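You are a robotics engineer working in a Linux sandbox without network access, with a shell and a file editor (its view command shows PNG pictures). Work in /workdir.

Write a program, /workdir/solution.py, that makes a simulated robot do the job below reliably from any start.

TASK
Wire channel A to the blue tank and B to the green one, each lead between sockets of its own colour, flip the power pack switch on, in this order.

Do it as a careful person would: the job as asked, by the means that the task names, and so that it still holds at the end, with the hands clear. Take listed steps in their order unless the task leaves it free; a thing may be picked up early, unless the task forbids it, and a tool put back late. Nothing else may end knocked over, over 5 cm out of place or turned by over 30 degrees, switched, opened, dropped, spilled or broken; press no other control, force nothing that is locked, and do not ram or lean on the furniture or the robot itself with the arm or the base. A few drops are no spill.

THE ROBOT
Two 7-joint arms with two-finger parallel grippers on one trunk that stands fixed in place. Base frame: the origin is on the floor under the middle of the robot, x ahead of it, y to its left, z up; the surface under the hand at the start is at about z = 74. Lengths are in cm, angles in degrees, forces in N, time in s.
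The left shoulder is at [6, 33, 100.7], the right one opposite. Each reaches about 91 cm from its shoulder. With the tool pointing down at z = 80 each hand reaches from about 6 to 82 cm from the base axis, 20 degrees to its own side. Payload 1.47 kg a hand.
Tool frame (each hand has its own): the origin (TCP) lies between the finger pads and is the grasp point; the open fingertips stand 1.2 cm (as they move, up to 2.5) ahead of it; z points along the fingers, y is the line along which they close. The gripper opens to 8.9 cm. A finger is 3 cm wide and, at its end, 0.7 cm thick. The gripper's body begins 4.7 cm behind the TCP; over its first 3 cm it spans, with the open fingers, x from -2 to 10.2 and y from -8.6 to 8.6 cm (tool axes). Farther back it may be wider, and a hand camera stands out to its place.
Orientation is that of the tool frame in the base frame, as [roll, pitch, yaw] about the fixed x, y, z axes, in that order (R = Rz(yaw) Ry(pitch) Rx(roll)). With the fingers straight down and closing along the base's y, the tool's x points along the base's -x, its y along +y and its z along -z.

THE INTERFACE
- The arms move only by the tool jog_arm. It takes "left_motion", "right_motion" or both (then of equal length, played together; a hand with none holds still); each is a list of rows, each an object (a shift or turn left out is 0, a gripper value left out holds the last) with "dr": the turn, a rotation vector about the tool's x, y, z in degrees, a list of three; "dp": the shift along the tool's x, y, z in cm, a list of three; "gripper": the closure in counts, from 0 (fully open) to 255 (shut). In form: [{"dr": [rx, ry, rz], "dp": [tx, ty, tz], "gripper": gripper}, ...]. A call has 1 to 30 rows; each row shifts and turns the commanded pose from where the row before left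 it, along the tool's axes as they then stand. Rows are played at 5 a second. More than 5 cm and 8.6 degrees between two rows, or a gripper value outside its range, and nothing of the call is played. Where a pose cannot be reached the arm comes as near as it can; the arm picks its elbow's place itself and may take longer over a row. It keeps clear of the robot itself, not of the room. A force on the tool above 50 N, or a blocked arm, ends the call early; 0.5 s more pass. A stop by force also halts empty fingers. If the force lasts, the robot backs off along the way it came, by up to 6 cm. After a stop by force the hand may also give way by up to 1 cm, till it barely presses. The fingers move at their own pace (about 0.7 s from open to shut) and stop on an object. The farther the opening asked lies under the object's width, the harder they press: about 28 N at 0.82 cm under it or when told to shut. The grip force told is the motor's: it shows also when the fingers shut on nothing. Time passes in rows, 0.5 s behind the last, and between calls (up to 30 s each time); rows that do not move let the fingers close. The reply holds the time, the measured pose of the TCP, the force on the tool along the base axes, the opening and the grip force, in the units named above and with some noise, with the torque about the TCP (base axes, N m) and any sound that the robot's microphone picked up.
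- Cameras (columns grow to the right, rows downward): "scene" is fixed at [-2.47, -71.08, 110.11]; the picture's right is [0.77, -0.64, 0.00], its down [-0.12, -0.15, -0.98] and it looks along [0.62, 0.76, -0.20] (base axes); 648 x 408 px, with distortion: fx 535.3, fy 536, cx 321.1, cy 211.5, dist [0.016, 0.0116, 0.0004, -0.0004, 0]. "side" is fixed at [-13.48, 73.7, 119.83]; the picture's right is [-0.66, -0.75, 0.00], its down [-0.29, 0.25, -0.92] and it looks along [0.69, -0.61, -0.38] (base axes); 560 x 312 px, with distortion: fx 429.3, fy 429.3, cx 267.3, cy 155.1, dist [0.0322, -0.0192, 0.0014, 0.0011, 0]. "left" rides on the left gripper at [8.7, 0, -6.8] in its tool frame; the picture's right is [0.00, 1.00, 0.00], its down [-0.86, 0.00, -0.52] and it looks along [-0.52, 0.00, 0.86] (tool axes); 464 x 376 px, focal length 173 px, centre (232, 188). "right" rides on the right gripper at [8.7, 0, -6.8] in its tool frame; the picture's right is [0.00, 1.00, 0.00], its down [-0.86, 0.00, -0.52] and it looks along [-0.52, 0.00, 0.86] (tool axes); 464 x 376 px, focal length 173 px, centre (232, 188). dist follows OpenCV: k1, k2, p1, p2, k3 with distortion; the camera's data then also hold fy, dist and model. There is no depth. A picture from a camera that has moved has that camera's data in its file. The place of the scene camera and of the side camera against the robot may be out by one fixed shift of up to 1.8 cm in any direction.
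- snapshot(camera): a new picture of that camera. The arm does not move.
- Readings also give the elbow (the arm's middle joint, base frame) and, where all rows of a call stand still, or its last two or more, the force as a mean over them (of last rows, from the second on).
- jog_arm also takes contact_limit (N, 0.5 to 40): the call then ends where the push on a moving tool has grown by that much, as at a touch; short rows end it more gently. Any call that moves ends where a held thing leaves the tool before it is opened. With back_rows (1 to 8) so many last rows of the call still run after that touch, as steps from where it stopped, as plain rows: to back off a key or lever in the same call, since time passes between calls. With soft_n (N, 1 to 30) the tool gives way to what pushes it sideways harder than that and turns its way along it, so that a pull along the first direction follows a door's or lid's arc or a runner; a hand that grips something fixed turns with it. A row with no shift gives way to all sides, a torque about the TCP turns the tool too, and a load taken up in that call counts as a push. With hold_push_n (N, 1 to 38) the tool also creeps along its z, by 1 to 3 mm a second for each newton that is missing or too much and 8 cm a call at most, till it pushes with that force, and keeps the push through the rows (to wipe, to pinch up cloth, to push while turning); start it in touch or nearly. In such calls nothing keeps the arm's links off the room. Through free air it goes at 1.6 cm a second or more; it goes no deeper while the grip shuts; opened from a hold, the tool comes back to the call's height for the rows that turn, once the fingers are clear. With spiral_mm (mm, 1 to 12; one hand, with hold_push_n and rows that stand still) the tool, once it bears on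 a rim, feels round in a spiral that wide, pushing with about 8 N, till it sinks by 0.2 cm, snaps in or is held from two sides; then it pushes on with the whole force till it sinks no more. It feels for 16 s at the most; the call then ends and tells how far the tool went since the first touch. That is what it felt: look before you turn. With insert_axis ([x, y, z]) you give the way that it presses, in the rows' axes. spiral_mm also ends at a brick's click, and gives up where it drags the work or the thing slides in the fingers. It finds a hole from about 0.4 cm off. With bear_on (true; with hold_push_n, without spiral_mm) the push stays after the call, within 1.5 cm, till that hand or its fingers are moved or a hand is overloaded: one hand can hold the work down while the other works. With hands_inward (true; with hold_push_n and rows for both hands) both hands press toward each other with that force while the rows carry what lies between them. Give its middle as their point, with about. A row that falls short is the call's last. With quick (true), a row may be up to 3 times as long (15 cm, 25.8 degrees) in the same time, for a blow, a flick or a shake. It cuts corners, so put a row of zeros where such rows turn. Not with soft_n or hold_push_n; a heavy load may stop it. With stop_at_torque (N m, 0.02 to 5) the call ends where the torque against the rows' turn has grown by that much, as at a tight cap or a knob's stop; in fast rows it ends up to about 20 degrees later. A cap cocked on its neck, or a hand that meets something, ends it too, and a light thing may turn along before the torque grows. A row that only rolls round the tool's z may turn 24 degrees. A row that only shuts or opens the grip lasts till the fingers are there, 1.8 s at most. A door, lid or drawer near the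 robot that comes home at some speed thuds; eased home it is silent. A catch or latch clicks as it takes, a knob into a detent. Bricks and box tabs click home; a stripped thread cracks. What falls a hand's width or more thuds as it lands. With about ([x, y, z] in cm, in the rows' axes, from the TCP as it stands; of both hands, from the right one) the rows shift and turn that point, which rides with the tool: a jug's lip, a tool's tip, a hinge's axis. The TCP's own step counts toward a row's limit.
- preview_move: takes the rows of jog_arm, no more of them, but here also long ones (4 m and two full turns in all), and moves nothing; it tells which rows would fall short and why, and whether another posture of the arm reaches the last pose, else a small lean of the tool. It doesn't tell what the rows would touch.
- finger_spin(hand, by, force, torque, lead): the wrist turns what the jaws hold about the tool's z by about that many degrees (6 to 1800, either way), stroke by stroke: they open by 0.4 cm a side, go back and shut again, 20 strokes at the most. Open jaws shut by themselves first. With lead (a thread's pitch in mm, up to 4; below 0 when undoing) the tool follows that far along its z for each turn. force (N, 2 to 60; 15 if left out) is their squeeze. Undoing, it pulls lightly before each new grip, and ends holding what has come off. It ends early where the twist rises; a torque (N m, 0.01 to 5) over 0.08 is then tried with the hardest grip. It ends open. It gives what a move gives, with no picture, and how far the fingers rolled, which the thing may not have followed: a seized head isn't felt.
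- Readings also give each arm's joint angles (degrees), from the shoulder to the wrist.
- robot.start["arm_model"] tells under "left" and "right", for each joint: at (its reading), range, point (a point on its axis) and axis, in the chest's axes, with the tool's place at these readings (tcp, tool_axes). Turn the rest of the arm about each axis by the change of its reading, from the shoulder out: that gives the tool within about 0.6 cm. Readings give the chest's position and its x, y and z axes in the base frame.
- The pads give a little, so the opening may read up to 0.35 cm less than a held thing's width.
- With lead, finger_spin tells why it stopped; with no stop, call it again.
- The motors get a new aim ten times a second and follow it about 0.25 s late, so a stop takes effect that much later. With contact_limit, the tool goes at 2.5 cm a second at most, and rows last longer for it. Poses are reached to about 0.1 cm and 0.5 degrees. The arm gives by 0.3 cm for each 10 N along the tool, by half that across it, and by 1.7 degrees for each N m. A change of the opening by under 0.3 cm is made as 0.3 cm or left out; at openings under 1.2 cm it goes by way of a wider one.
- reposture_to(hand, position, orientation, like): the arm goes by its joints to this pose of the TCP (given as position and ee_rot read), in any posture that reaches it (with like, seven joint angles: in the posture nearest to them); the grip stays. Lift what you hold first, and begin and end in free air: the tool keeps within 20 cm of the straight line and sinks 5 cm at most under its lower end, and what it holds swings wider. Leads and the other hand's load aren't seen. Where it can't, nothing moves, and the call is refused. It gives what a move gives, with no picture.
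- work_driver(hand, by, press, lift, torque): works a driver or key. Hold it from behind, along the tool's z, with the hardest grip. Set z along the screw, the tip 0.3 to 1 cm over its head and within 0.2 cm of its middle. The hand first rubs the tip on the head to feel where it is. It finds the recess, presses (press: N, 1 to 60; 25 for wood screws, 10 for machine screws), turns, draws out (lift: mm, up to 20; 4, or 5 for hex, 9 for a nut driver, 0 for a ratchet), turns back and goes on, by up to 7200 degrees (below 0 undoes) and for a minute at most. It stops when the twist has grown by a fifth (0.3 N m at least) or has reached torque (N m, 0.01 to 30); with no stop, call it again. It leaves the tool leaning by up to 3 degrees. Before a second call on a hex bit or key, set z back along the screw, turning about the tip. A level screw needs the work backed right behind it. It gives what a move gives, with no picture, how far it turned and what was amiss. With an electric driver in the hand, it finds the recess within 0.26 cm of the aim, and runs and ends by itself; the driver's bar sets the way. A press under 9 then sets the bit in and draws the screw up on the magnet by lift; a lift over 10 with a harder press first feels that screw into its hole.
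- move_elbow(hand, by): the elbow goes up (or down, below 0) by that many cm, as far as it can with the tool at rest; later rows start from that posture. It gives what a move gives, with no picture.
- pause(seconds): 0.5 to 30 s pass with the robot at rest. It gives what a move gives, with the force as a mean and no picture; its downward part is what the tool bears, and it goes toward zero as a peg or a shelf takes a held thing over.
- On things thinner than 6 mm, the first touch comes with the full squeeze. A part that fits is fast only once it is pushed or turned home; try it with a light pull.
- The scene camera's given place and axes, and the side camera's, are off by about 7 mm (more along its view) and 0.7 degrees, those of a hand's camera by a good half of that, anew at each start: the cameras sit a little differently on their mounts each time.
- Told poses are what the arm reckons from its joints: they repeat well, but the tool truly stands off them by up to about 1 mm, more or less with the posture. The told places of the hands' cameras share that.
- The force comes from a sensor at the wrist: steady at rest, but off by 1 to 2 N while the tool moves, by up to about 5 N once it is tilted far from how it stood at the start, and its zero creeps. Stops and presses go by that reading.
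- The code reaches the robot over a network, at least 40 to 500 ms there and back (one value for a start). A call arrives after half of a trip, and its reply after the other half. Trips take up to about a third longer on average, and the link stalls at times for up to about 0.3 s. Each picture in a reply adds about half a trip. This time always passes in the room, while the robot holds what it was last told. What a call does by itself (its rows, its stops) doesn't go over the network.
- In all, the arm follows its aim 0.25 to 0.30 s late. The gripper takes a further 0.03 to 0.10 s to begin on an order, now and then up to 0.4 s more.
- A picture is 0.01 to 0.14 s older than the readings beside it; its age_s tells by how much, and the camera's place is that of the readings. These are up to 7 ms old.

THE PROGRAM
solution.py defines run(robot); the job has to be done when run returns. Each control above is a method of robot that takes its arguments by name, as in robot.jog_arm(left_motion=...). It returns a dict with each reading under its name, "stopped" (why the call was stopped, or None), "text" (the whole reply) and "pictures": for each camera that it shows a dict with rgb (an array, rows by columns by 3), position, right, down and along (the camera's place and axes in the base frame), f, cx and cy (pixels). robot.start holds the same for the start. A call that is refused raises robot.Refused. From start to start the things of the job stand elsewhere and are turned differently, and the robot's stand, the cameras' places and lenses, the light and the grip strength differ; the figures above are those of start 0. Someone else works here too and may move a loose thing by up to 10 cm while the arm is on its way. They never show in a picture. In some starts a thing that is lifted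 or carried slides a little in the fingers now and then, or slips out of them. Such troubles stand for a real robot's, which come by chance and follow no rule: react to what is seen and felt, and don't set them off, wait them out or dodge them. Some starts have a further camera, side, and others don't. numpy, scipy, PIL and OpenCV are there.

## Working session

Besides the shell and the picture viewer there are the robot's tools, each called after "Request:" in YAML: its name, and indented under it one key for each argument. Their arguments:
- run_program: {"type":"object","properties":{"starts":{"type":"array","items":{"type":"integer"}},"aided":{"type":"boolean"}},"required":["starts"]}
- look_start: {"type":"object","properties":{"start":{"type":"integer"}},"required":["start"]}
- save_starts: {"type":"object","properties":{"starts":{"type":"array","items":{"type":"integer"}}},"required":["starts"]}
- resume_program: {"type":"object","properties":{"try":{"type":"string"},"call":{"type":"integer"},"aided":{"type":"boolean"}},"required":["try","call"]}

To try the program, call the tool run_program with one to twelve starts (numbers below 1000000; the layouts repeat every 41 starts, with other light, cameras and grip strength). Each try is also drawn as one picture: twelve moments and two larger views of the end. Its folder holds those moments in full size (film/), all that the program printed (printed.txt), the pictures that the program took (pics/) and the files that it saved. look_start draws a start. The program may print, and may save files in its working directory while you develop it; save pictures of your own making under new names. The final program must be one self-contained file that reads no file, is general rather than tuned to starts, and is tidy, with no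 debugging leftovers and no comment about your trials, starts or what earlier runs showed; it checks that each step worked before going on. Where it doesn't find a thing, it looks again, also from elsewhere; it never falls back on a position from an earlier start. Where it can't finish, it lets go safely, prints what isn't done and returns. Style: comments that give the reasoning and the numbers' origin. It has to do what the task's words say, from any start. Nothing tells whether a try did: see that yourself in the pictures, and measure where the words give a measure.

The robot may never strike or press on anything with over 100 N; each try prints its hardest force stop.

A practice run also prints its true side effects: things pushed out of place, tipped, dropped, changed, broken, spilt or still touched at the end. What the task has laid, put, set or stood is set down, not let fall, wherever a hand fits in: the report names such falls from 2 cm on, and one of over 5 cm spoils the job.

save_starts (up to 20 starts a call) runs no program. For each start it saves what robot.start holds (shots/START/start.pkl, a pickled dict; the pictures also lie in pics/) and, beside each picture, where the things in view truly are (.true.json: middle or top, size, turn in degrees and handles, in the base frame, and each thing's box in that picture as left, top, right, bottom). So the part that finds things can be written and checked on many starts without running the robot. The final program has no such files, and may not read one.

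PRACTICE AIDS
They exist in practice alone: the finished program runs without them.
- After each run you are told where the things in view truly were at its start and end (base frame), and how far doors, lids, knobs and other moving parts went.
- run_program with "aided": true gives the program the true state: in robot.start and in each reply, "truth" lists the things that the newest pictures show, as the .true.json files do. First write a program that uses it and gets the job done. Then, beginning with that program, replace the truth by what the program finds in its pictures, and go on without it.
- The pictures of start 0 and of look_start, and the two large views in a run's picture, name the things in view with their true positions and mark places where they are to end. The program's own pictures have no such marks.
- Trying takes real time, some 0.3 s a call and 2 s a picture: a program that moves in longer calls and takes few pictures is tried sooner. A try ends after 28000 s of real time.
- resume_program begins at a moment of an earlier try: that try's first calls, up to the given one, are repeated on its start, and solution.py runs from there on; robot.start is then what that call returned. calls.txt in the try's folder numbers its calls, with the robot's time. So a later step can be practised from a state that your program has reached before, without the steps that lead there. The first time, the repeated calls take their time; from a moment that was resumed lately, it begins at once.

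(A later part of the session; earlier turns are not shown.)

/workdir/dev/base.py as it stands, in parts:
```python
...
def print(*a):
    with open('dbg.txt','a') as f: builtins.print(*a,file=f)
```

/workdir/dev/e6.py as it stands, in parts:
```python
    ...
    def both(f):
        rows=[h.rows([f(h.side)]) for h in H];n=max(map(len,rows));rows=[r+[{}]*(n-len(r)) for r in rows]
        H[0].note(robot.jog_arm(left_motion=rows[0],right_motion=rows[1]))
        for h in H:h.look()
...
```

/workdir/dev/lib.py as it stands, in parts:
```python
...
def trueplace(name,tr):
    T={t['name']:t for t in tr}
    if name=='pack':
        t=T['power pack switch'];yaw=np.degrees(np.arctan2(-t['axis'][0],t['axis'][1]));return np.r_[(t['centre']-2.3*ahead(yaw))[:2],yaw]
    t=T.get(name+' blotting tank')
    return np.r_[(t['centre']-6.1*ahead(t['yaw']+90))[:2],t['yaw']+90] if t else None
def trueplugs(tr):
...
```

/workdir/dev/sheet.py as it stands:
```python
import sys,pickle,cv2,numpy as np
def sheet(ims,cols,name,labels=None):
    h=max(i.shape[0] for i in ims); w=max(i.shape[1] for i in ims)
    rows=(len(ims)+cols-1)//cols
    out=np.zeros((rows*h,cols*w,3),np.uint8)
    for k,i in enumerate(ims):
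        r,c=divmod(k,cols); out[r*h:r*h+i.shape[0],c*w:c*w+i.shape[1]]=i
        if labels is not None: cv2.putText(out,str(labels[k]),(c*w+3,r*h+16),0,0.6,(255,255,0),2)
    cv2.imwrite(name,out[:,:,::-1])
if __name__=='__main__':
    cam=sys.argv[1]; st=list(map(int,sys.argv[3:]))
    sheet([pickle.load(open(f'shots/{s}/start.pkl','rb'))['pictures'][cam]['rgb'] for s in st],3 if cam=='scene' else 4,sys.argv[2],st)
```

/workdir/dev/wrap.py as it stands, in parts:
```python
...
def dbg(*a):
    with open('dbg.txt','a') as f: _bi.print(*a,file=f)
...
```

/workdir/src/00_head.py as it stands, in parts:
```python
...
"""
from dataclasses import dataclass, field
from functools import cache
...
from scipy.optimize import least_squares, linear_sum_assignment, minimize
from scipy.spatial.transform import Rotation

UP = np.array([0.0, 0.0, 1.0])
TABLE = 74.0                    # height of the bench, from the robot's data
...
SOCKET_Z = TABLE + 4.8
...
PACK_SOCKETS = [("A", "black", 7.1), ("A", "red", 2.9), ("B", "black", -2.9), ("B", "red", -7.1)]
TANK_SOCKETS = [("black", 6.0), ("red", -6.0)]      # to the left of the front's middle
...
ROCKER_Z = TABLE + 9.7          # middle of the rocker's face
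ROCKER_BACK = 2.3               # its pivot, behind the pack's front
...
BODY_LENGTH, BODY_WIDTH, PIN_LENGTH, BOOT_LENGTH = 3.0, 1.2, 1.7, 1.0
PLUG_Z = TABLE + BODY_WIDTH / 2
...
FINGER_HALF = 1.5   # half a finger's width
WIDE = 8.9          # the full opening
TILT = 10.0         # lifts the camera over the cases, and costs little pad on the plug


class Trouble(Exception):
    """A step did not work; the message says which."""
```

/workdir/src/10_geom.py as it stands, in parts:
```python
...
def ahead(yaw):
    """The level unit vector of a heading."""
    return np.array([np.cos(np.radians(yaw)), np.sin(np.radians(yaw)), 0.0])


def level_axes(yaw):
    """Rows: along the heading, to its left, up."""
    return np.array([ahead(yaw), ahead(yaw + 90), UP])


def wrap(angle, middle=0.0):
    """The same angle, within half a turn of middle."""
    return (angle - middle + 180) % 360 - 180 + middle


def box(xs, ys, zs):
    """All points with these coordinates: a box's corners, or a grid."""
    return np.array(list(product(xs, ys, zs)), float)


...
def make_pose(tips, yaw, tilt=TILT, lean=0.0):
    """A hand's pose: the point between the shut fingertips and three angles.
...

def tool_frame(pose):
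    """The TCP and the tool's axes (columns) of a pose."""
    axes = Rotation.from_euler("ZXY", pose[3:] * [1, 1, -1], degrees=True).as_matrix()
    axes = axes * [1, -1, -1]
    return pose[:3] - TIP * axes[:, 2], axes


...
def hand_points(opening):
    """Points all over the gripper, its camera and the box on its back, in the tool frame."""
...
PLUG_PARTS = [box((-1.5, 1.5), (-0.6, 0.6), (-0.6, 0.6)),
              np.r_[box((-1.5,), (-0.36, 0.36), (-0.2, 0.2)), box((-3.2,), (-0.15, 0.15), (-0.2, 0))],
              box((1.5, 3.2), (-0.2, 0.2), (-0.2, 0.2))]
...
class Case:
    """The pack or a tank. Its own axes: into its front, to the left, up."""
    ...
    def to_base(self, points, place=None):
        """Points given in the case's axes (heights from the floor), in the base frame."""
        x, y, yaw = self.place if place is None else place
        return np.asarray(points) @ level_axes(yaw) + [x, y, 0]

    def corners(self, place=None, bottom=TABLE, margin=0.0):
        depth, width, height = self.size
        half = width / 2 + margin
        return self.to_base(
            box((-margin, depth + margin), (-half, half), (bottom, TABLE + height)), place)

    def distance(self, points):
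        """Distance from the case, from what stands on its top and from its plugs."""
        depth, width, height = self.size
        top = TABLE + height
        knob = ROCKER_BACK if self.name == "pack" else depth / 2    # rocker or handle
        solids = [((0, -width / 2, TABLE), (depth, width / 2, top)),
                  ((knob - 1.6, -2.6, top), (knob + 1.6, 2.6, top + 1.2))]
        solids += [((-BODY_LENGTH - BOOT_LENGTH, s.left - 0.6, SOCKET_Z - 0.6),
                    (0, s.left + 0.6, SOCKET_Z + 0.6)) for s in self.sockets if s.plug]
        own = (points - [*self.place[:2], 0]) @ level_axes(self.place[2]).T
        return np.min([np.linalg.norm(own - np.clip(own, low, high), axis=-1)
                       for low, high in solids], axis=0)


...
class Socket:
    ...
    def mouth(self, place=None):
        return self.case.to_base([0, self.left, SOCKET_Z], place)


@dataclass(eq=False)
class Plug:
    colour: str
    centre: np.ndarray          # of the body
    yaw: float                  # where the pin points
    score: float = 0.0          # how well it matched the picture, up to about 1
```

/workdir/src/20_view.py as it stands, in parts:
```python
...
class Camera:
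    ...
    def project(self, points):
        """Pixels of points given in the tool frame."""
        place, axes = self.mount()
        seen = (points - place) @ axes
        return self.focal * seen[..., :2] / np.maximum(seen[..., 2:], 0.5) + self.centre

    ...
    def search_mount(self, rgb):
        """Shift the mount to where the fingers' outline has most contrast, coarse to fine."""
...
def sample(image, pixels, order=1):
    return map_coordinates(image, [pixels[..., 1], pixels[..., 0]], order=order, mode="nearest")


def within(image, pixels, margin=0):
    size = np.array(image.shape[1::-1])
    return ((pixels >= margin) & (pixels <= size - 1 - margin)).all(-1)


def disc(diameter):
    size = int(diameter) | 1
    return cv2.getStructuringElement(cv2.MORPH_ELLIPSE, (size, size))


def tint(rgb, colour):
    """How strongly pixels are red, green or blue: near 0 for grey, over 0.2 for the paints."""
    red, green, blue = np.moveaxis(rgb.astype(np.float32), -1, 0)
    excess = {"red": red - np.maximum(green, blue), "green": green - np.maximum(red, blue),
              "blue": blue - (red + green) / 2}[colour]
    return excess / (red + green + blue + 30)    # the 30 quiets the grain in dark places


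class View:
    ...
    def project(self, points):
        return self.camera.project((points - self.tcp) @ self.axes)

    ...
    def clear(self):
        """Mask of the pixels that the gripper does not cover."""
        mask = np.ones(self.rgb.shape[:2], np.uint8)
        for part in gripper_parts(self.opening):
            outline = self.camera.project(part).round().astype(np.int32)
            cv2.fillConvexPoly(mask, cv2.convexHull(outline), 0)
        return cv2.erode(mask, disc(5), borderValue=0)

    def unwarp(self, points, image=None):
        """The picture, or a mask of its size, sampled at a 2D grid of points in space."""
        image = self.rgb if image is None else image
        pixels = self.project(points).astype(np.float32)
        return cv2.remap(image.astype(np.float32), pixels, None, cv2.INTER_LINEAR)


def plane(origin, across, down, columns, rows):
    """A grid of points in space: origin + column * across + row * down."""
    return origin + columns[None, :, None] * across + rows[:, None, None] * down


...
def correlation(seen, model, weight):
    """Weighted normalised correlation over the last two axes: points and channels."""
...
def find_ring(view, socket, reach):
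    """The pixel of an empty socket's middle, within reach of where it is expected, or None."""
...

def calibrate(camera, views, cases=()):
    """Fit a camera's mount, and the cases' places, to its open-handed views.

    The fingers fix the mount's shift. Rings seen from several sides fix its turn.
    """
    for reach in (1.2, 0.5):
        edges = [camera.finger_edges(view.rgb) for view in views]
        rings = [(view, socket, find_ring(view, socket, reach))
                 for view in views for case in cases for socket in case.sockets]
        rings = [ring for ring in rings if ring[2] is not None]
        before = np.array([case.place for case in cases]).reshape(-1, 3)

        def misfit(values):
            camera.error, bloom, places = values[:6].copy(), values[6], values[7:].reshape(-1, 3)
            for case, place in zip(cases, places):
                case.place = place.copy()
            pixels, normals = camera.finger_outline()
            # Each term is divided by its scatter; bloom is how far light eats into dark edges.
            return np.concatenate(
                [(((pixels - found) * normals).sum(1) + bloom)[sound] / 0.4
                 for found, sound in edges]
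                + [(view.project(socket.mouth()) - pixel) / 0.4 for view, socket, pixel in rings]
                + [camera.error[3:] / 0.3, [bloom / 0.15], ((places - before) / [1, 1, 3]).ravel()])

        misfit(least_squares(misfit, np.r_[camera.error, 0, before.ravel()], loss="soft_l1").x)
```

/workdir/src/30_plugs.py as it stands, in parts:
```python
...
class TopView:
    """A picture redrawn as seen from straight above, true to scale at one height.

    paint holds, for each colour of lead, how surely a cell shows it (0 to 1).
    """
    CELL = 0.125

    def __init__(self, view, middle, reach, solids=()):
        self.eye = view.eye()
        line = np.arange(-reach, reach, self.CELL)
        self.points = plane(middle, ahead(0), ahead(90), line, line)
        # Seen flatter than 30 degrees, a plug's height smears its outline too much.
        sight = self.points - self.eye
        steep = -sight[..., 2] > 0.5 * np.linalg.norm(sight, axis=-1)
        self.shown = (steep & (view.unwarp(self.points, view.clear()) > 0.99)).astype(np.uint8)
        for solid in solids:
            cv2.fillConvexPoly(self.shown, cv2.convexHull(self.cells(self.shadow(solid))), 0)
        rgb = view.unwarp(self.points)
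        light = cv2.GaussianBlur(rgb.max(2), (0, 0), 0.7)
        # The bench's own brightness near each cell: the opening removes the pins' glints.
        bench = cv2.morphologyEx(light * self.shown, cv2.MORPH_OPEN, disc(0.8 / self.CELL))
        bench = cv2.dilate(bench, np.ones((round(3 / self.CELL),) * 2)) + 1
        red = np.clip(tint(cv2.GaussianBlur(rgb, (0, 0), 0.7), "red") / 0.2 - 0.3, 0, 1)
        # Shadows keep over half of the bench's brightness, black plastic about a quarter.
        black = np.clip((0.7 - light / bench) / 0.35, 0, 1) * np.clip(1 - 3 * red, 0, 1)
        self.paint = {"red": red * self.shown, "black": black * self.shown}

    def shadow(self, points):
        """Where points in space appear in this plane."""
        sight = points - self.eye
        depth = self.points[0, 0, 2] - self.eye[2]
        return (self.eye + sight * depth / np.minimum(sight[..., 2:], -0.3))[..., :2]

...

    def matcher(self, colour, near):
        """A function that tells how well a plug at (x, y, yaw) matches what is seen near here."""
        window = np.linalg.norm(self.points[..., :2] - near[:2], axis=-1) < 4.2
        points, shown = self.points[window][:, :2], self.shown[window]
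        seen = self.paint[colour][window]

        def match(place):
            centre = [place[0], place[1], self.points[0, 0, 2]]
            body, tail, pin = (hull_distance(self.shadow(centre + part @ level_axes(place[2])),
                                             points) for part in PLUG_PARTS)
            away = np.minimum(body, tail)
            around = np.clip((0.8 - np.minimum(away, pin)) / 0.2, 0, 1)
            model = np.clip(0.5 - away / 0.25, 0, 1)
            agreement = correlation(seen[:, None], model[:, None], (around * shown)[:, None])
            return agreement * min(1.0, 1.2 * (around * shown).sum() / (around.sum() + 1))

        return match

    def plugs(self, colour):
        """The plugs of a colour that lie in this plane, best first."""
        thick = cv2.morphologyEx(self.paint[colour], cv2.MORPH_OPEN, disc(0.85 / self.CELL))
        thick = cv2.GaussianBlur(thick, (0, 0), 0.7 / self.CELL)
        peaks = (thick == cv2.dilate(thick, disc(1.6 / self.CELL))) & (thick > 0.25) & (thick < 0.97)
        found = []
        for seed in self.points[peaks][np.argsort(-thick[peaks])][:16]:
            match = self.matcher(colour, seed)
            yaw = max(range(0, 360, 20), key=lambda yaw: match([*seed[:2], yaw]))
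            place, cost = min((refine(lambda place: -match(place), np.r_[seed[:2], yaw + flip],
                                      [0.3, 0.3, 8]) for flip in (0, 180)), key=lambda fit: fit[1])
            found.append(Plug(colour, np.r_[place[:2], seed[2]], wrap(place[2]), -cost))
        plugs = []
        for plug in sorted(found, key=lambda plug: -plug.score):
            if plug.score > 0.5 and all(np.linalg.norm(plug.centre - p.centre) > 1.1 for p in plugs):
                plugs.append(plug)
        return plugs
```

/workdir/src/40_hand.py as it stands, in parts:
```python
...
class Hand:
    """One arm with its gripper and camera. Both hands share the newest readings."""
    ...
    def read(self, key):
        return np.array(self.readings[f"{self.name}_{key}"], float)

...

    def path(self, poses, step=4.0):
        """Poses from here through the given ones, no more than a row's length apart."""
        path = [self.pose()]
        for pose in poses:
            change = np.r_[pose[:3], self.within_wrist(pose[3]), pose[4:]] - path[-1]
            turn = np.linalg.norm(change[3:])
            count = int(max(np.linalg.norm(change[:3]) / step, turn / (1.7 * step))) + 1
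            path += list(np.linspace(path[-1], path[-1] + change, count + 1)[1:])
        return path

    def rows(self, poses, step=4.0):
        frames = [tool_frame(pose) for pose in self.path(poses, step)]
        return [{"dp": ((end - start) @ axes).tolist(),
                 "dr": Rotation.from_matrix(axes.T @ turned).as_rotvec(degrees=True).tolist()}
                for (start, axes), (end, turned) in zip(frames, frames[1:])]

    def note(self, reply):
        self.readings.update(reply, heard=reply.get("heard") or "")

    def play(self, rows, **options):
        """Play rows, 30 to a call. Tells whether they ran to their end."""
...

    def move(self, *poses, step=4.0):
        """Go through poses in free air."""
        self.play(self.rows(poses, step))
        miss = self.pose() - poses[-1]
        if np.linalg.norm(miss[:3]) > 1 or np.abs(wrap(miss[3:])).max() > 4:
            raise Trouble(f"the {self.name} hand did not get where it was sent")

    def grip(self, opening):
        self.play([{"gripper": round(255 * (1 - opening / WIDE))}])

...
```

```bash
cd /workdir && python - <<'EOF'
s=open('src/30_plugs.py').read()
s=s.replace('''    paint holds, for each colour of lead, how surely a cell shows it (0 to 1).
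''','''    shown masks the cells that the camera sees. paint holds, for each colour of lead,
    how surely a cell shows it (0 to 1), and taken marks cables and plugs of any colour.
''')
s=s.replace("def __init__(self, view, middle, reach, solids=()):","def __init__(self, view, middle, reach, solids, edge=0.0):")
s=s.replace('''        self.shown = (steep & (view.unwarp(self.points, view.clear()) > 0.99)).astype(np.uint8)
''','''        clear = view.unwarp(self.points, view.clear()) > 0.99
        self.shown = (steep & clear & (self.points[..., 0] > edge)).astype(np.uint8)
''')
a=s.index('        rgb = view.unwarp(self.points)');b=s.index('    def shadow')
s=s[:a]+'''        rgb = cv2.GaussianBlur(view.unwarp(self.points), (0, 0), 0.7)
        # The bench's own colour near each cell: the opening removes the pins' glints.
        bench = cv2.morphologyEx(rgb * self.shown[..., None], cv2.MORPH_OPEN, disc(0.8 / self.CELL))
        bench = cv2.dilate(bench, np.ones((round(3 / self.CELL),) * 2)) + 1
        red = np.clip(tint(rgb, "red") / 0.2 - 0.3, 0, 1)
        # Shadows keep over half of the bench's brightness, black plastic about a quarter.
        black = np.clip((0.7 - rgb.max(2) / bench.max(2)) / 0.35, 0, 1) * np.clip(1 - 3 * red, 0, 1)
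        self.paint = {"red": red * self.shown, "black": black * self.shown}
        self.taken = (rgb[..., 1] < 0.58 * bench[..., 1]).astype(np.uint8)   # both lack green

'''+s[b:]
s=s.replace('''    def matcher(self''','''    def at(self, layer, points):
        """A layer's values at points in this plane; 0 outside it."""
        cells = self.cells(points)
        return sample(layer, cells, order=0) * within(layer, cells)

    def shows(self, plug):
        """Whether the camera sees nearly all of the place of this plug."""
        outline = box(np.linspace(-2.5, 2.5, 9), (-0.8, 0, 0.8), (0,))
        return self.at(self.shown, plug.centre + outline @ level_axes(plug.yaw)).mean() > 0.85

    def matcher(self''')
s=s.replace('''            agreement = correlation(seen[:, None], model[:, None], (around * shown)[:, None])
            return agreement * min(1.0, 1.2 * (around * shown).sum() / (around.sum() + 1))
''','''            agreement = correlation(seen[:, None], model[:, None], (around * shown)[:, None])
            # A shadow can have a plug's shape, but not its depth of colour.
            return agreement * min(1.0, 1.5 * (seen @ model) / (model.sum() + 1))
''')
s=s.replace('''            if plug.score > 0.5 and all(np.linalg.norm(plug.centre - p.centre) > 1.1 for p in plugs):
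                plugs.append(plug)
        return plugs
''','''            if plug.score > 0.55 and all(other.distance(plug.centre) > 0.3 for other in plugs):
                plugs.append(plug)
        return [plug for plug in plugs if self.shows(plug)]


def find_edge(views, limit):
    """The x of the bench's near edge: the last line before limit with a step in colour all along."""
    xs = np.arange(12, limit, 0.5)
    grid = plane(TABLE * UP, ahead(0), ahead(90), xs, np.arange(-40.0, 41))
    tone = np.concatenate([np.log(view.unwarp(grid) + 10) for view in views])
    tone = np.dstack([tone.mean(2) / 8, tone[..., 0] - tone[..., 1]])    # hue counts most
    steps = np.percentile(np.linalg.norm(tone[:, 2:] - tone[:, :-2], axis=2), 35, axis=0)
    lines = find_peaks(steps, height=0.035, distance=5)[0]      # grain gives about 0.01
    return xs[lines[-1] + 1] if len(lines) else None


def count_plugs(tops, colour):
    """The plugs of a colour that these views agree on, best supported first."""
    sightings = [top.plugs(colour) for top in tops]

    def support(plug):
        return sum(max((other.score - 0.4 for other in seen if other.distance(plug.centre) < 0.5),
                       default=-0.2 * top.shows(plug)) for top, seen in zip(tops, sightings))

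    plugs = []
    for plug in sorted(sum(sightings, []), key=lambda plug: -plug.score):
        if support(plug) > 0.3 and all(other.distance(plug.centre) > 0.5 for other in plugs):
            plugs.append(plug)
    return sorted(plugs, key=support, reverse=True)


def unlikeness(first, second):
    """How far two plugs are from lying alike; 5 cm count as much as 60 degrees."""
    return (np.sum((first.centre - second.centre) ** 2) / 25
            + (wrap(first.yaw - second.yaw) / 60) ** 2)


def pair_up(plugs):
    """Four plugs of a colour as two leads, the left one first.

    A lead lies doubled, so its plugs are side by side and its loop is behind them.
    """
    a, b, c, d = plugs
    leads = min(([[a, b], [c, d]], [[a, c], [b, d]], [[a, d], [b, c]]),
                key=lambda leads: sum(unlikeness(*lead) for lead in leads))
    return sorted(leads, key=lambda lead: -sum((p.centre - 12 * ahead(p.yaw))[1] for p in lead))


def follow(plugs, top):
    """Update known plugs from a new view, each by the sighting most like it. Returns those seen."""
    updated = []
    for colour in {plug.colour for plug in plugs}:
        known, seen = [plug for plug in plugs if plug.colour == colour], top.plugs(colour)
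        for plug in known:
            plug.missed += top.shows(plug)
        # A plug may also stay unseen, but the longer it is missed the farther it may have gone.
        costs = [[unlikeness(plug, other) + 10 * max(0.85 - other.score, 0) for other in seen]
                 + [1 + 9 * plug.missed] * len(known) for plug in known]
        for plug, choice in zip(known, linear_sum_assignment(costs)[1]):
            if choice < len(seen):
                plug.centre, plug.yaw, plug.missed = seen[choice].centre, seen[choice].yaw, 0
                updated.append(plug)
    return updated


def slide_in_hand(view, grip):
    """How far a held plug's front face seems to be ahead of where it was gripped, or None."""
    along = np.arange(-1.0, 1.5, 0.02)
    # The camera sees the front face's lower edge against the bench, beside the pin.
    edge = plane(np.array([BODY_LENGTH, 0, -BODY_WIDTH]) / 2, ahead(0), ahead(90),
                 along, np.array([-0.42, -0.34, 0.34, 0.42]))
    green = view.unwarp(view.tcp + grip.to_tool(edge) @ view.axes.T)[..., 1].mean(0)
    dark, light = np.percentile(green, [10, 90])
    if light < 1.6 * dark or green[0] > (dark + light) / 2:
        return None
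    return along[np.argmax(green > (dark + light) / 2)]
''')
open('src/30_plugs.py','w').write(s)

s=open('src/10_geom.py').read()
s=s.rstrip('\n')+'''
    missed: int = 0             # looks at its place since it was last seen there

    def distance(self, points):
        """Distance from the plug, taken as a round bar; below 0 inside."""
        own = (points - self.centre) @ level_axes(self.yaw).T
        return np.linalg.norm(own - np.clip(own, [-1.5, 0, 0], [2, 0, 0]), axis=-1) - BODY_WIDTH / 2


@dataclass
class Grip:
    """How a plug sits in a hand."""
    pose: np.ndarray            # of the hand when it took the plug
    opening: float              # of the jaws before they shut
    square: bool                # a level plug in the usual grip: fit to be plugged in
    centre: np.ndarray = None   # of the plug, in the tool frame
    axes: np.ndarray = None     # of the plug (rows), in the tool frame

    def to_tool(self, points):
        return self.centre + np.asarray(points) @ self.axes


'''
s=s.replace('''    def corners(self''','''    def to_own(self, points):
        return (points - [*self.place[:2], 0]) @ level_axes(self.place[2]).T

    def corners(self''').replace('''        own = (points - [*self.place[:2], 0]) @ level_axes(self.place[2]).T
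        return np.min''','''        own = self.to_own(points)
        return np.min''')
s=s.replace('''SOCKET_Z], place)
''','''SOCKET_Z], place)

    def seated(self):
        """The centre of a plug that is home in it."""
        return self.case.to_base([-BODY_LENGTH / 2, self.left, SOCKET_Z])

    def overhangs(self, plug):
        """Whether a lead in this socket would hang over a plug on the bench."""
        into, left, _ = self.case.to_own(plug.centre)
        return into > -10 and abs(left - self.left) < 4.5
''')
open('src/10_geom.py','w').write(s)

s=open('src/00_head.py').read()
s=s.replace('from scipy.spatial','from scipy.signal import find_peaks\nfrom scipy.spatial')
s=s.replace('''on the plug

''','''on the plug
HIGH = TABLE + 13.5     # fingertips at this height clear the tanks' handles by 3 cm
STAND_OFF = 7.3     # with a held pin this far from a case, the camera sees the socket
TUG = 5.0           # a pull on a lead that does not yet drag a tank

''')
open('src/00_head.py','w').write(s)

s=open('src/20_view.py').read()
s=s.replace('''def calibrate(''','''def align(view, socket):
    """Correct a case's place by its empty rings in a view. Tells whether this socket's is seen."""
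    case = socket.case
    rings = {other: find_ring(view, other, 2.0) for other in case.sockets if not other.plug}
    if rings[socket] is None:
        return False

    def misfit(place):
        # This ring decides the position; the others and the old place only the heading.
        return np.concatenate(
            [(view.project(other.mouth(place)) - pixel) / (0.1 if other is socket else 1.0)
             for other, pixel in rings.items() if pixel is not None]
            + [(place - case.place) / [1, 1, 2]])

    case.place = least_squares(misfit, case.place, loss="soft_l1").x
    return True


def calibrate(''')
open('src/20_view.py','w').write(s)

s=open('src/40_hand.py').read()
a=s.index('    def move(');b=s.index('    def grip(')
s=s[:a]+'''    def is_at(self, pose):
        miss = self.pose() - pose
        return np.linalg.norm(miss[:3]) < 0.8 and np.abs(wrap(miss[3:])).max() < 4

    def move(self, *poses, **options):
        """Go through poses. Tells whether the hand arrived."""
        return self.play(self.rows(poses), **options) and self.is_at(poses[-1])

    def rise(self):
        if self.pose()[2] < HIGH - 1:
            self.move(raised(self.pose()))

    def travel(self, pose):
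        """Go, above everything on the bench, to a high pose. Tells whether the hand arrived."""
        self.rise()
        if not self.move(pose):
            tcp, axes = tool_frame(pose)
            angles = Rotation.from_matrix(axes).as_euler("xyz", degrees=True)
            with suppress(self.robot.Refused):      # another posture of the arm may reach it
                self.note(self.robot.reposture_to(hand=self.name, position=tcp.tolist(),
                                                  orientation=angles.tolist()))
        return self.is_at(pose)

    def park(self):
        """Go where the hand is out of the other's way and out of its pictures."""
        self.travel(make_pose([36, 42 * self.side, 100], -90 * self.side))

    def nudge(self, shift, step=1.0, **options):
        """Shift the commanded pose along the base axes: finer than move, and right under load."""
        count = int(np.linalg.norm(shift) / step) + 1
        return self.play([{"dp": (shift @ self.frame()[1] / count).tolist()}] * count, **options)

    def holds(self):
        return self.read("opening") > 0.25 and self.read("grip_force") > 5

'''+s[b:]
s=s.replace("def path(self, poses, step=4.0):","def path(self, poses):").replace("/ step, turn / (1.7 * step))) + 1","/ 4, turn / 6.8)) + 1").replace("def rows(self, poses, step=4.0):","def rows(self, poses):").replace("self.path(poses, step)","self.path(poses)")
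open('src/40_hand.py','w').write(s)
s=open('src/10_geom.py').read()
s=s.replace('''def tool_frame(''','''def shifted(pose, shift):
    return pose + np.r_[shift, 0, 0, 0]


def raised(pose, height=HIGH):
    return shifted(pose, (height - pose[2]) * UP)


def tool_frame(''')
open('src/10_geom.py','w').write(s)
EOF
cat > src/50_bench.py <<'EOF'
# ---------------------------------------------------------------- what is known of the bench

class Bench:
    """The places of the things, kept up to date by looking, and the plans that follow from them."""

    def __init__(self):
        self.pack = Case("pack", (18.0, 21.0, 9.2))
        self.pack.sockets = [Socket(self.pack, *socket) for socket in PACK_SOCKETS]
        self.tanks = [Case(name, (12.2, 21.4, 9.4)) for name in ("blue", "green")]
        for tank in self.tanks:
            tank.sockets = [Socket(tank, tank.name, *socket) for socket in TANK_SOCKETS]
        self.cases = [self.pack] + self.tanks
        self.edge = None        # x of the bench's near edge
        self.loose = []         # the plugs that are in no socket
        self.tops = []          # the latest views of the bench, newest first

    def find_cases(self, views, cases):
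        """Place these cases anew. Tells whether all of them were found."""
        places = [(find_pack if case is self.pack else find_tank)(case, views) for case in cases]
        for case, place in zip(cases, places):
            if place is not None:
                case.place = place
        return all(place is not None for place in places)

    def top_view(self, view):
        solids = [case.corners(margin=0.3) for case in self.cases]
        solids += [socket.seated() + 1.4 * PLUG_PARTS[0] @ level_axes(case.place[2])
                   for case in self.cases for socket in case.sockets if socket.plug]
        eye = view.eye()
        top = TopView(view, np.r_[eye[:2], PLUG_Z], min(1.6 * (eye[2] - TABLE), 45), solids,
                      self.edge + 0.3)
        self.tops = [top] + self.tops[:11]
        return top

    def observe(self, hand):
        """Look from where the hand is. Returns the loose plugs that were seen."""
        return follow(self.loose, self.top_view(hand.look()))

    def clutter(self, points):
        """1 where a lead lay when the place was last seen, or where it never was seen."""
        taken = np.ones(points.shape[:-1])
        for top in reversed(self.tops):
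            taken = np.where(top.at(top.shown, points), top.at(top.taken, points), taken)
        return taken

    def room(self, points):
        """Distance from the nearest case."""
        return np.min([case.distance(points) for case in self.cases], axis=0)

    def clearance(self, pose, opening, plug):
        """How near a hand at this pose comes to the cases, or to other plugs than this."""
        tcp, axes = tool_frame(pose)
        points = tcp + hand_points(opening) @ axes.T
        return min(thing.distance(points).min()
                   for thing in self.cases + self.loose if thing is not plug)

    def plan_grip(self, plug):
        """The best grip on a plug that touches nothing else, or None."""
        options = []
        for opening, along in product((3.0, 2.0), (-0.25, 1.0, 2.0, -1.8)):
            # Where the fingers come down and shut, less the plug's own shadow.
            sides = np.arange(1.3, opening / 2 + 1.0, 0.12)
            swept = box(along + np.arange(-1.7, 1.8, 0.12), np.r_[sides, -sides], (0,))
            cables = self.clutter(plug.centre + swept @ level_axes(plug.yaw)).mean()
            gap = 0.42 if cables > 0.02 else 0.12       # over the bench, and over a cable
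            for tilt, lean in product((TILT, 0, 20, 30), (0, 10, -10, 16, -16, 21, -21)):
                slope, roll = np.sin(np.radians([tilt, abs(lean)]))
                height = gap + FINGER_HALF * slope + (opening / 2 + 0.75) * roll
                # How far the higher finger reaches down the plug's side, where it does most.
                bite = BODY_WIDTH - height - 0.6 * roll + min(along + 1.1, 1.1) * slope
                tips = np.r_[(plug.centre + along * ahead(plug.yaw))[:2], TABLE + height]
                square = (along, tilt, lean, gap) == (-0.25, TILT, 0, 0.12)
                cost = 4 * cables + abs(along) / 10 + tilt / 200 - opening / 50 - bite - square
                if bite > 0.2:
                    options.append((cost, Grip(make_pose(tips, plug.yaw, tilt, lean), opening, square)))
        options.sort(key=lambda option: option[0])
        return next((grip for _, grip in options
                     if self.clearance(grip.pose, grip.opening, plug) > 0.45), None)

    def free_spot(self, near, yaw):
        """A bare place for a plug with room for the hand all round, close to a point."""
        spots = box(np.arange(self.edge + 6, 80), near[1] + np.arange(-20, 21), (PLUG_Z,))
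        spots = spots[self.room(spots + 4 * UP) > 5]
        patch = box(np.arange(-4, 4.6, 0.25), np.arange(-3.25, 3.3, 0.25), (0,)) @ level_axes(yaw)
        cost = (300 * self.clutter(spots[:, None] + patch).mean(1)
                + 5 * np.maximum(11 - self.room(spots), 0)
                + np.linalg.norm(spots[:, :2] - near[:2], axis=1))
        return spots[cost.argmin()]

    def route(self, start, goal):
        """Poses that carry a plug to a goal low over the bench, bending away from the cases."""
        start, end = raised(start, SOCKET_Z), raised(goal, SOCKET_Z)
        for back in range(0, 20, 2):
            way = [shifted(pose, [-back, 0, 0]) for pose in (start, end)]
            # The plug and the fingers swing in a circle of 4 cm as the hand turns.
            if self.room(np.linspace(*way, 30)[:, :3]).min() > 5.5:
                break
        return [start, *way, goal] if back else [start, goal]


EOF
cat > src/60_job.py <<'EOF'
# ---------------------------------------------------------------- the job

class Job:
    def __init__(self, robot):
        readings = dict(robot.start)
        self.hands = [Hand(robot, readings, name) for name in ("left", "right")]
        self.bench = Bench()
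        self.leads = {}         # for each colour, the left and the right lead's two plugs

    # ------------------------------------------------------------ looking

    def survey(self):
        """Calibrate the cameras; find the cases, the bench's edge and the four leads."""
        bench, views = self.bench, []

        def look_from(x, y, z, yaw, tilt, middle=0.0):
            for hand in self.hands:
                hand.travel(make_pose([x, middle + y * hand.side, z], yaw * hand.side, tilt))
                views.append(hand.look())

        for hand in self.hands:
            views.append(hand.look())
            hand.camera.search_mount(views[-1].rgb)
            calibrate(hand.camera, views[-1:])
        # With the camera toward the robot, a hand looks at the cases' fronts.
        for x, y, z in ((50, 20, 96), (58, 28, 98), (42, 16, 100), (44, 34, 104)):
            look_from(x, y, z, -180, -15)
            if bench.find_cases(views[-2:], [case for case in bench.cases if case.place is None]):
                break
        else:
            raise Trouble("the power pack and both tanks were not found")
        x, middle, _ = bench.pack.place
        look_from(x - 14, 24, 92, -120, TILT, middle)
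        for hand in self.hands:
            calibrate(hand.camera, [v for v in views if v.camera is hand.camera], bench.cases)

        limit = min(case.corners()[:, 0].min() for case in bench.cases) - 5
        for back, y in ((20, 22), (10, 32), (24, 34), (12, 20)):
            bench.edge = bench.edge or find_edge(views[:2], limit) or find_edge(views[-2:], limit)
            if bench.edge:
                tops = [bench.top_view(view) for view in views[-6:]]
                plugs = {colour: count_plugs(tops, colour)[:4] for colour in ("black", "red")}
                bench.loose = plugs["black"] + plugs["red"]
                if len(bench.loose) == 8:
                    self.leads = {colour: pair_up(plugs[colour]) for colour in plugs}
                    return
            look_from(x - back, y, 94, -90, 25, middle)
        raise Trouble("the four leads were not found")

    def find_case_again(self, hand, case):
        """Look afresh for a case that is not where it was."""
        hand.rise()
        hand.grip(WIDE)
        for back, left in ((10, 0), (18, 8), (18, -8), (4, 0)):
            hand.travel(make_pose(case.to_base([-back, left, 96]), 180, -15))
            view = hand.look()
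            if self.bench.find_cases([view], [case]):
                any(align(view, socket) for socket in case.sockets if not socket.plug)
                return
        raise Trouble(f"the {case.name} case was not found again")

    def find_plug(self, hand, plug):
        """Look at a plug from above where it was last seen, then from round about."""
        for forward, left, turn, up in ((0, 0, 0, 0), (-8, 0, 0, 8), (0, 0, 60, 8), (8, 0, 0, 14),
                                        (-10, 10, -40, 14), (-10, -10, 40, 14), (-22, 0, 0, 14)):
            tips = plug.centre + np.array([forward, left, 0]) @ level_axes(plug.yaw)
            hand.travel(raised(make_pose(tips, plug.yaw + turn), HIGH + up))
            if plug in self.bench.observe(hand):
                return
        raise Trouble(f"a {plug.colour} plug was not found again")

    def is_home(self, view, socket):
        """Whether a view from above shows a plug all the way in this socket."""
        yaw, place = socket.case.place[2], socket.seated()
        top = TopView(view, place, 7, [socket.case.corners(margin=0.15)])
        match = top.matcher(socket.colour, place)
        score, out = max((match([*(place - out * ahead(yaw) + side * ahead(yaw + 90))[:2], yaw]), out)
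                         for out in np.arange(-0.6, 1.5, 0.1) for side in (-0.3, -0.15, 0, 0.15, 0.3))
        return score > 0.5 and out < 0.45

    # ------------------------------------------------------------ handling plugs

    def take(self, hand, plug):
        """Take a plug off the bench. Returns the grip, or None if the hand is still empty."""
        bench = self.bench
        hand.rise()
        hand.grip(3.0)
        self.find_plug(hand, plug)
        first = bench.plan_grip(plug)
        if first is None:
            self.drag_out(hand, plug)
            return None
        # A second look from close by gives the place to a millimetre.
        above = shifted(first.pose, 5 * UP)
        if not (hand.travel(raised(above)) and hand.move(above) and plug in bench.observe(hand)):
            return None
        grip = bench.plan_grip(plug)
        if grip is None or np.linalg.norm(grip.pose[:2] - first.pose[:2]) > 4:
            return None
        hand.grip(grip.opening)
        hand.move(shifted(grip.pose, 2.5 * UP), contact_limit=8)
        hand.nudge(grip.pose[:3] - hand.pose()[:3], 0.4, contact_limit=5)
        hand.grip(0)
        if not hand.holds() or hand.pose()[2] > grip.pose[2] + 0.6:
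            hand.grip(grip.opening)
            return None
        tcp, axes = hand.frame()
        grip.pose, grip.axes = hand.pose(), level_axes(hand.pose()[3]) @ axes
        grip.centre = (plug.centre - tcp) @ axes * [1, 0, 1]    # the jaws centre and align it
        grip.square &= abs(hand.read("opening") - BODY_WIDTH) < 0.2
        return grip

    def drag_out(self, hand, plug):
        """Draw a plug that the jaws can't get round away from what is nearest, under a fingertip."""
        bench = self.bench
        pose = max((make_pose(plug.centre + 1.6 * UP, plug.yaw + turn, 0) for turn in range(0, 360, 30)),
                   key=lambda pose: min(bench.clearance(shifted(pose, -UP), 0.0, plug), 2))
        way = max((4 * ahead(yaw) for yaw in range(0, 360, 20)), key=lambda way: sum(
            min(thing.distance(plug.centre + way), 9) for thing in bench.cases + bench.loose
            if thing is not plug) + min(plug.centre[0] + way[0] - bench.edge, 6))
        hand.grip(0)
        if hand.travel(raised(pose)) and hand.move(pose, contact_limit=5):
            hand.nudge(-1.5 * UP, 0.15, contact_limit=3)
            hand.nudge(way, 0.5, hold_push_n=4)

    def carry(self, hand, *poses):
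        """Carry a plug, stopping if its lead catches. Tells whether it arrived in the hand."""
        route = self.bench.route(hand.pose(), poses[0])
        return hand.move(*route, *poses[1:], contact_limit=TUG) and hand.holds()

    def set_down(self, hand, plug, grip, near=None):
        """Lay a held plug on a bare place, or where the hand is if it can't get there."""
        if hand.holds():
            here = hand.pose()
            spot = self.bench.free_spot(here if near is None else near, here[3])
            pose = np.r_[spot[:2], grip.pose[2] + 0.1, here[3], grip.pose[4:]]
            # Coming down forward, the plug lands ahead of its own cable.
            if not self.carry(hand, raised(shifted(pose, -3 * ahead(here[3])), SOCKET_Z), pose):
                if hand.holds():
                    hand.move(raised(hand.pose(), pose[2]), contact_limit=TUG)
        plug.centre, plug.yaw = np.r_[hand.pose()[:2], PLUG_Z], hand.pose()[3]
        hand.grip(grip.opening)
        hand.rise()

    def bring(self, hand, grip, socket):
        """Carry a held plug to face a socket from where the camera sees both."""
        pose = make_pose(socket.mouth(), socket.case.place[2])
        tcp, axes = tool_frame(pose)
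        pin = tcp + axes @ grip.to_tool(PIN_TIP)
        return self.carry(hand, shifted(pose, pose[:3] - STAND_OFF * ahead(pose[3]) - pin))

    def insert(self, hand, grip, socket):
        """Push a held plug home from in front of its socket, or come back out with it."""
        frame, mouth = level_axes(socket.case.place[2]), socket.mouth()

        def pin():
            """The pin's tip from the socket's mouth: in, to the left, up."""
            tcp, axes = hand.frame()
            return frame @ (tcp + axes @ grip.to_tool(PIN_TIP) - mouth)

        # The jaws fix the pin sideways, so a miss is most likely one of height.
        for left, up in ((0, 0), (0, -0.25), (0, 0.25), (0.2, 0), (-0.2, 0), (0, -0.5), (0, 0.5)):
            for depth in (-1.0, -0.4):
                if not hand.nudge(([depth, left, up] - pin()) @ frame, contact_limit=TUG):
                    return False
            zero, load, home = hand.read("contact_force"), np.zeros(3), False
            for _ in range(30):
                # Give way sideways. Once in, bear down, which keeps a light tank from sliding.
                sink = min(load[2] + 0.7 * load[0], 0) if pin()[0] > 0.7 else 0
                going = hand.nudge(np.array([0.22, 0.02 * load[1], 0.02 * sink]) @ frame)
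                load = frame @ (hand.read("contact_force") - zero)
                home = "snap" in hand.readings["heard"]
                missed = -load[0] > 6.5 and pin()[0] < 0.28     # the hole is free for 0.35 cm
                if home or missed or not going or np.linalg.norm(load) > 44 or pin()[0] > 2.4:
                    break
            if home:
                hand.nudge(load * [0.035, 0.02, 0.01] @ frame)  # the arm's give, in cm for each N
                return True
            hand.nudge((0.04 * load[0] - 0.6 - pin()[0]) * frame[0], 0.4)
            if not (missed and hand.holds()):
                break
        return False

    def plug_in(self, hand, plug, socket):
        """One try at getting a loose plug home in a socket. It ends with an empty hand."""
        grip = self.take(hand, plug)
        if grip is None:
            return
        found = True
        if grip.square and self.bring(hand, grip, socket):
            view = hand.look()
            found, slide = align(view, socket), slide_in_hand(view, grip)
            if found and slide is not None and abs(slide) < 0.35:
                grip.centre = grip.to_tool([slide, 0, 0])
                if self.insert(hand, grip, socket):
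                    hand.grip(2.6)
                    socket.plug = plug
                    self.bench.loose.remove(plug)
                    self.check(hand, [socket])
                    return
        # A fresh grip from the flat bench puts a crooked or shifted plug right.
        self.set_down(hand, plug, grip)
        if not found:
            self.find_case_again(hand, socket.case)

    def check(self, hand, sockets):
        """Look at plugs in one case from above; one that is not home counts as loose again."""
        case = sockets[0].case
        middle = np.mean([socket.left for socket in sockets])
        for back, left in ((11, 0), (15, 3), (13, -3)):
            hand.travel(make_pose(case.to_base([-back, middle + left, HIGH]), case.place[2]))
            view = hand.look()
            sockets = [socket for socket in sockets if not self.is_home(view, socket)]
            if not sockets:
                return
            self.find_case_again(hand, case)
        for socket in sockets:
            plug, socket.plug = socket.plug, None
            plug.centre, plug.yaw = case.to_base([-5, socket.left, PLUG_Z]), case.place[2]
            self.bench.loose.append(plug)

    def fill(self, hand, plug, socket):
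        """Get a plug home in a socket, first clearing the plugs that its lead would cover."""
        for other in self.bench.loose:
            for _ in range(3):
                if other is not plug and socket.overhangs(other):
                    grip = self.take(hand, other)
                    if grip:
                        self.set_down(hand, other, grip, other.centre - 6 * ahead(other.yaw))
        for _ in range(10):
            self.plug_in(hand, plug, socket)
            if socket.plug:
                return
        raise Trouble(f"the {socket.colour} plug would not go home at {socket.name}")

    # ------------------------------------------------------------ the steps

    def wire(self, channel, tank):
        """Join a channel to a tank with the two leads on the tank's side, by the hand there."""
        side = int(tank.place[1] < self.bench.pack.place[1])
        hand = self.hands[side]
        self.hands[1 - side].park()
        outlets = [socket for socket in self.bench.pack.sockets if socket.name == channel]
        # The lead nearer the cases goes first, or the other would come to lie on it.
        leads = sorted((pair[side] for pair in self.leads.values()),
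                       key=lambda lead: -lead[0].centre[0] - lead[1].centre[0])
        joints = []
        for lead in leads:
            # Its near end goes to the tank: then a loop round a tank's foot opens.
            ends = sorted(lead, key=lambda plug: plug.centre[0])
            joints += zip(ends, [s for s in tank.sockets + outlets if s.colour == ends[0].colour])
        for _ in range(3):
            for plug, socket in joints:
                if not socket.plug:
                    self.fill(hand, plug, socket)
            self.check(hand, outlets)
            self.check(hand, tank.sockets)
            if all(socket.plug for _, socket in joints):
                return
        raise Trouble("a plug keeps coming out")

    def switch_on(self):
        """Press the rocker's rear end, marked I, down with the heel of the shut fingertips."""
        pack, tilt = self.bench.pack, 25
        hand = min(self.hands, key=lambda hand: abs(hand.pose()[1] - pack.place[1]))
        heel = FINGER_HALF * np.array([np.cos(np.radians(tilt)), 0, np.sin(np.radians(tilt))])
        for _ in range(3):
            hand.grip(0)
            pose = make_pose(pack.to_base(heel + [ROCKER_BACK + 1.2, 0, ROCKER_Z + 1]),
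                             pack.place[2], tilt)
            if hand.travel(raised(pose, HIGH + 1)) and hand.move(pose, contact_limit=5):
                zero, clicked = hand.read("contact_force"), False
                for _ in range(15):
                    going = hand.nudge(-0.2 * UP)
                    clicked = "click" in hand.readings["heard"]
                    if clicked or not going or (hand.read("contact_force") - zero)[2] > 38:
                        break
                # That end stands 0.35 cm over the rocker's middle when off, under it when on.
                down = hand.pose()[2] - heel[2] < ROCKER_Z + 0.15
                hand.move(raised(pose, HIGH + 1))
                if clicked and down:
                    return
            self.find_case_again(hand, pack)
        raise Trouble("the rocker did not click over")

    def let_go(self):
        """Lay down whatever a hand still holds, and take both hands away."""
        for hand in self.hands:
            with suppress(hand.robot.Refused):
                if hand.holds():
                    hand.move(raised(hand.pose(), PLUG_Z), contact_limit=TUG)
                hand.grip(3.0)
                hand.park()


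def run(robot):
    job = Job(robot)
    blue, green = job.bench.tanks
    steps = [("finding the things", job.survey),
             ("wiring channel A to the blue tank", lambda: job.wire("A", blue)),
             ("wiring channel B to the green tank", lambda: job.wire("B", green)),
             ("switching the power pack on", job.switch_on)]
    try:
        while steps:
            steps[0][1]()
            print("Done:", steps.pop(0)[0])
    except (Trouble, robot.Refused) as trouble:
        print(f"Stopped: {trouble}. Not done:", ", ".join(name for name, _ in steps))
    job.let_go()
EOF
sed -i 's/^PLUG_Z = .*/&\nPIN_TIP = np.array([BODY_LENGTH \/ 2 + PIN_LENGTH, 0, 0])       # from the body'"'"'s centre/' src/00_head.py
cat >> dev/wrap.py <<'EOF'
def _sh(x):
    if isinstance(x,Plug): return f'<{x.colour} {x.centre[:2].round(2)} {x.yaw:.0f}>'
    if isinstance(x,Socket): return f'<{x.name} {x.colour} {x.case.place}>'
    if isinstance(x,Case): return f'<{x.name} {x.place}>'
    if isinstance(x,Grip): return f'<grip {x.pose} {x.opening} {x.square} {x.centre}>'
    if isinstance(x,(list,tuple)): return '['+' '.join(filter(None,map(_sh,x)))+']'
    if isinstance(x,(float,np.floating)): return '%.2f'%x
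    if x is None or isinstance(x,(bool,np.bool_,str,int,np.ndarray)): return str(x)
    return ''
def _trace(owner,name,pre=False):
    f=globals()[name] if owner is None else getattr(owner,name)
    def g(*a,**k):
        if pre: dbg('>>',name,_sh(a))
        r=f(*a,**k);dbg('==',name,'' if pre else _sh(a),'->',_sh(r));return r
    if owner is None: globals()[name]=g
    else: setattr(owner,name,g)
if 'Job' in globals():
    for _n in('take','set_down','insert','drag_out','find_case_again','fill'):_trace(Job,_n,True)
    for _o,_n in((Job,'is_home'),(Bench,'observe'),(Bench,'plan_grip'),(Bench,'free_spot'),(Bench,'find_cases'),(None,'align'),(None,'slide_in_hand'),(None,'pair_up'),(None,'find_edge')):_trace(_o,_n)
    _nudge=Hand.nudge
    def nudge(s,shift,*a,**k):
        r=_nudge(s,shift,*a,**k);L=_tb.sys._getframe(1).f_locals
        if 'pin' in L and callable(L['pin']): dbg('  .%d'%SPY.n,'pin',L['pin'](),'F',L['frame']@s.read('contact_force'),s.pose()[3:].round(1),s.readings['heard'])
        else: dbg('  .%d'%SPY.n,s.pose(),'F',s.read('contact_force'),s.readings['heard'])
        return r
    Hand.nudge=nudge
    _look=Hand.look
    def look(s):
        v=_look(s)
        if s.holds():
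            for t in SPY.log[-1].get('truth') or []:
                if 'plug' in t['name'] and np.linalg.norm(t['centre']-s.pose()[:3])<3: dbg('   true in hand',(t['centre']-.35*ahead(s.pose()[3])-v.tcp)@v.axes,t['tilt'])
        return v
    Hand.look=look
EOF
cat > dev/mk.sh <<'EOF'
cd /workdir; cat src/*.py > solution.py; [ "$1" = final ] || cat dev/wrap.py >> solution.py; python -m py_compile solution.py; wc -l solution.py
EOF
sh dev/mk.sh; python - <<'EOF'
import pickle
L=pickle.load(open('/workdir/runs/010_start18/log.pkl','rb'));print([repr(d.get('heard')) for d in L][-3:])
EOF
```

```text
1246 solution.py
['None', "'click'", "'click'"]
```

```bash
cd /workdir && sed -i 's/^from dataclasses/from contextlib import suppress\nfrom dataclasses/' src/00_head.py && wc -l src/* && cat > dev/t.py <<'EOF'
from lib import *
for run in sorted(glob.glob('runs/009_*')):
    L,cams,V=load(run);tr=sum([d['truth'] for d in L],[]);b=Bench()
    for c in b.cases:c.place=trueplace(c.name,tr)
    b.edge=find_edge(V[:2],min(c.corners()[:,0].min() for c in b.cases)-5);t0=time.time()
    tops=[b.top_view(v) for v in V[:6]];P={c:count_plugs(tops,c) for c in('red','black')};b.loose=P['red']+P['black']
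    TP=trueplugs(L[-1]['truth']);t1=time.time()
    G=[b.plan_grip(p) for p in b.loose]
    print(run,b.edge,'%.1f %.1f'%(t1-t0,time.time()-t1),len(P['red']),len(P['black']),'%.2f'%max(min(np.linalg.norm(p.centre-q.centre) for q in TP) for p in b.loose),[g and (g.square or (g.opening,g.pose[[2,4,5]])) for g in G],b.free_spot(b.loose[0].centre,b.loose[0].yaw))
EOF
python dev/t.py; sh dev/mk.sh
```

```text
   51 src/00_head.py
  178 src/10_geom.py
  288 src/20_view.py
  162 src/30_plugs.py
   97 src/40_hand.py
  100 src/50_bench.py
  309 src/60_job.py
 1185 total
runs/009_start1 27.0 5.5 0.1 4 4 0.19 [True, True, True, True, (2.0, array([74.72, 10.  ,  0.  ])), (3.0, array([74.42,  0.  ,  0.  ])), True, True] [ 43.   -14.87  74.6 ]
runs/009_start12 32.0 5.9 0.2 4 4 0.63 [True, (2.0, array([ 74.6, -16. ,   0. ])), True, True, True, True, True, True] [46.   -7.82 74.6 ]
runs/009_start13 32.0 5.9 0.2 4 4 0.40 [True, True, True, True, True, True, (3.0, array([74.42,  0.  ,  0.  ])), True] [50.   -9.74 74.6 ]
runs/009_start14 32.0 6.1 0.1 4 4 0.54 [True, True, True, (3.0, array([74.12,  0.  ,  0.  ])), True, True, True, True] [39.   4.9 74.6]
runs/009_start2 27.0 4.4 0.1 4 4 0.15 [True, (3.0, array([74.12,  0.  ,  0.  ])), True, True, True, True, (3.0, array([74.12,  0.  ,  0.  ])), (2.0, array([74.12,  0.  ,  0.  ]))] [46.    0.72 74.6 ]
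runs/009_start5 32.0 5.7 0.1 4 4 0.46 [True, (3.0, array([74.63,  0.  , 20.  ])), True, True, True, True, True, True] [48.    0.34 74.6 ]
runs/009_start6 37.0 5.7 0.1 4 4 0.18 [True, True, True, True, True, True, True, True] [55.    1.79 74.6 ]
runs/009_start9 32.0 5.2 0.1 4 4 0.28 [True, True, True, True, True, True, True, True] [47.   18.41 74.6 ]
1247 solution.py
```

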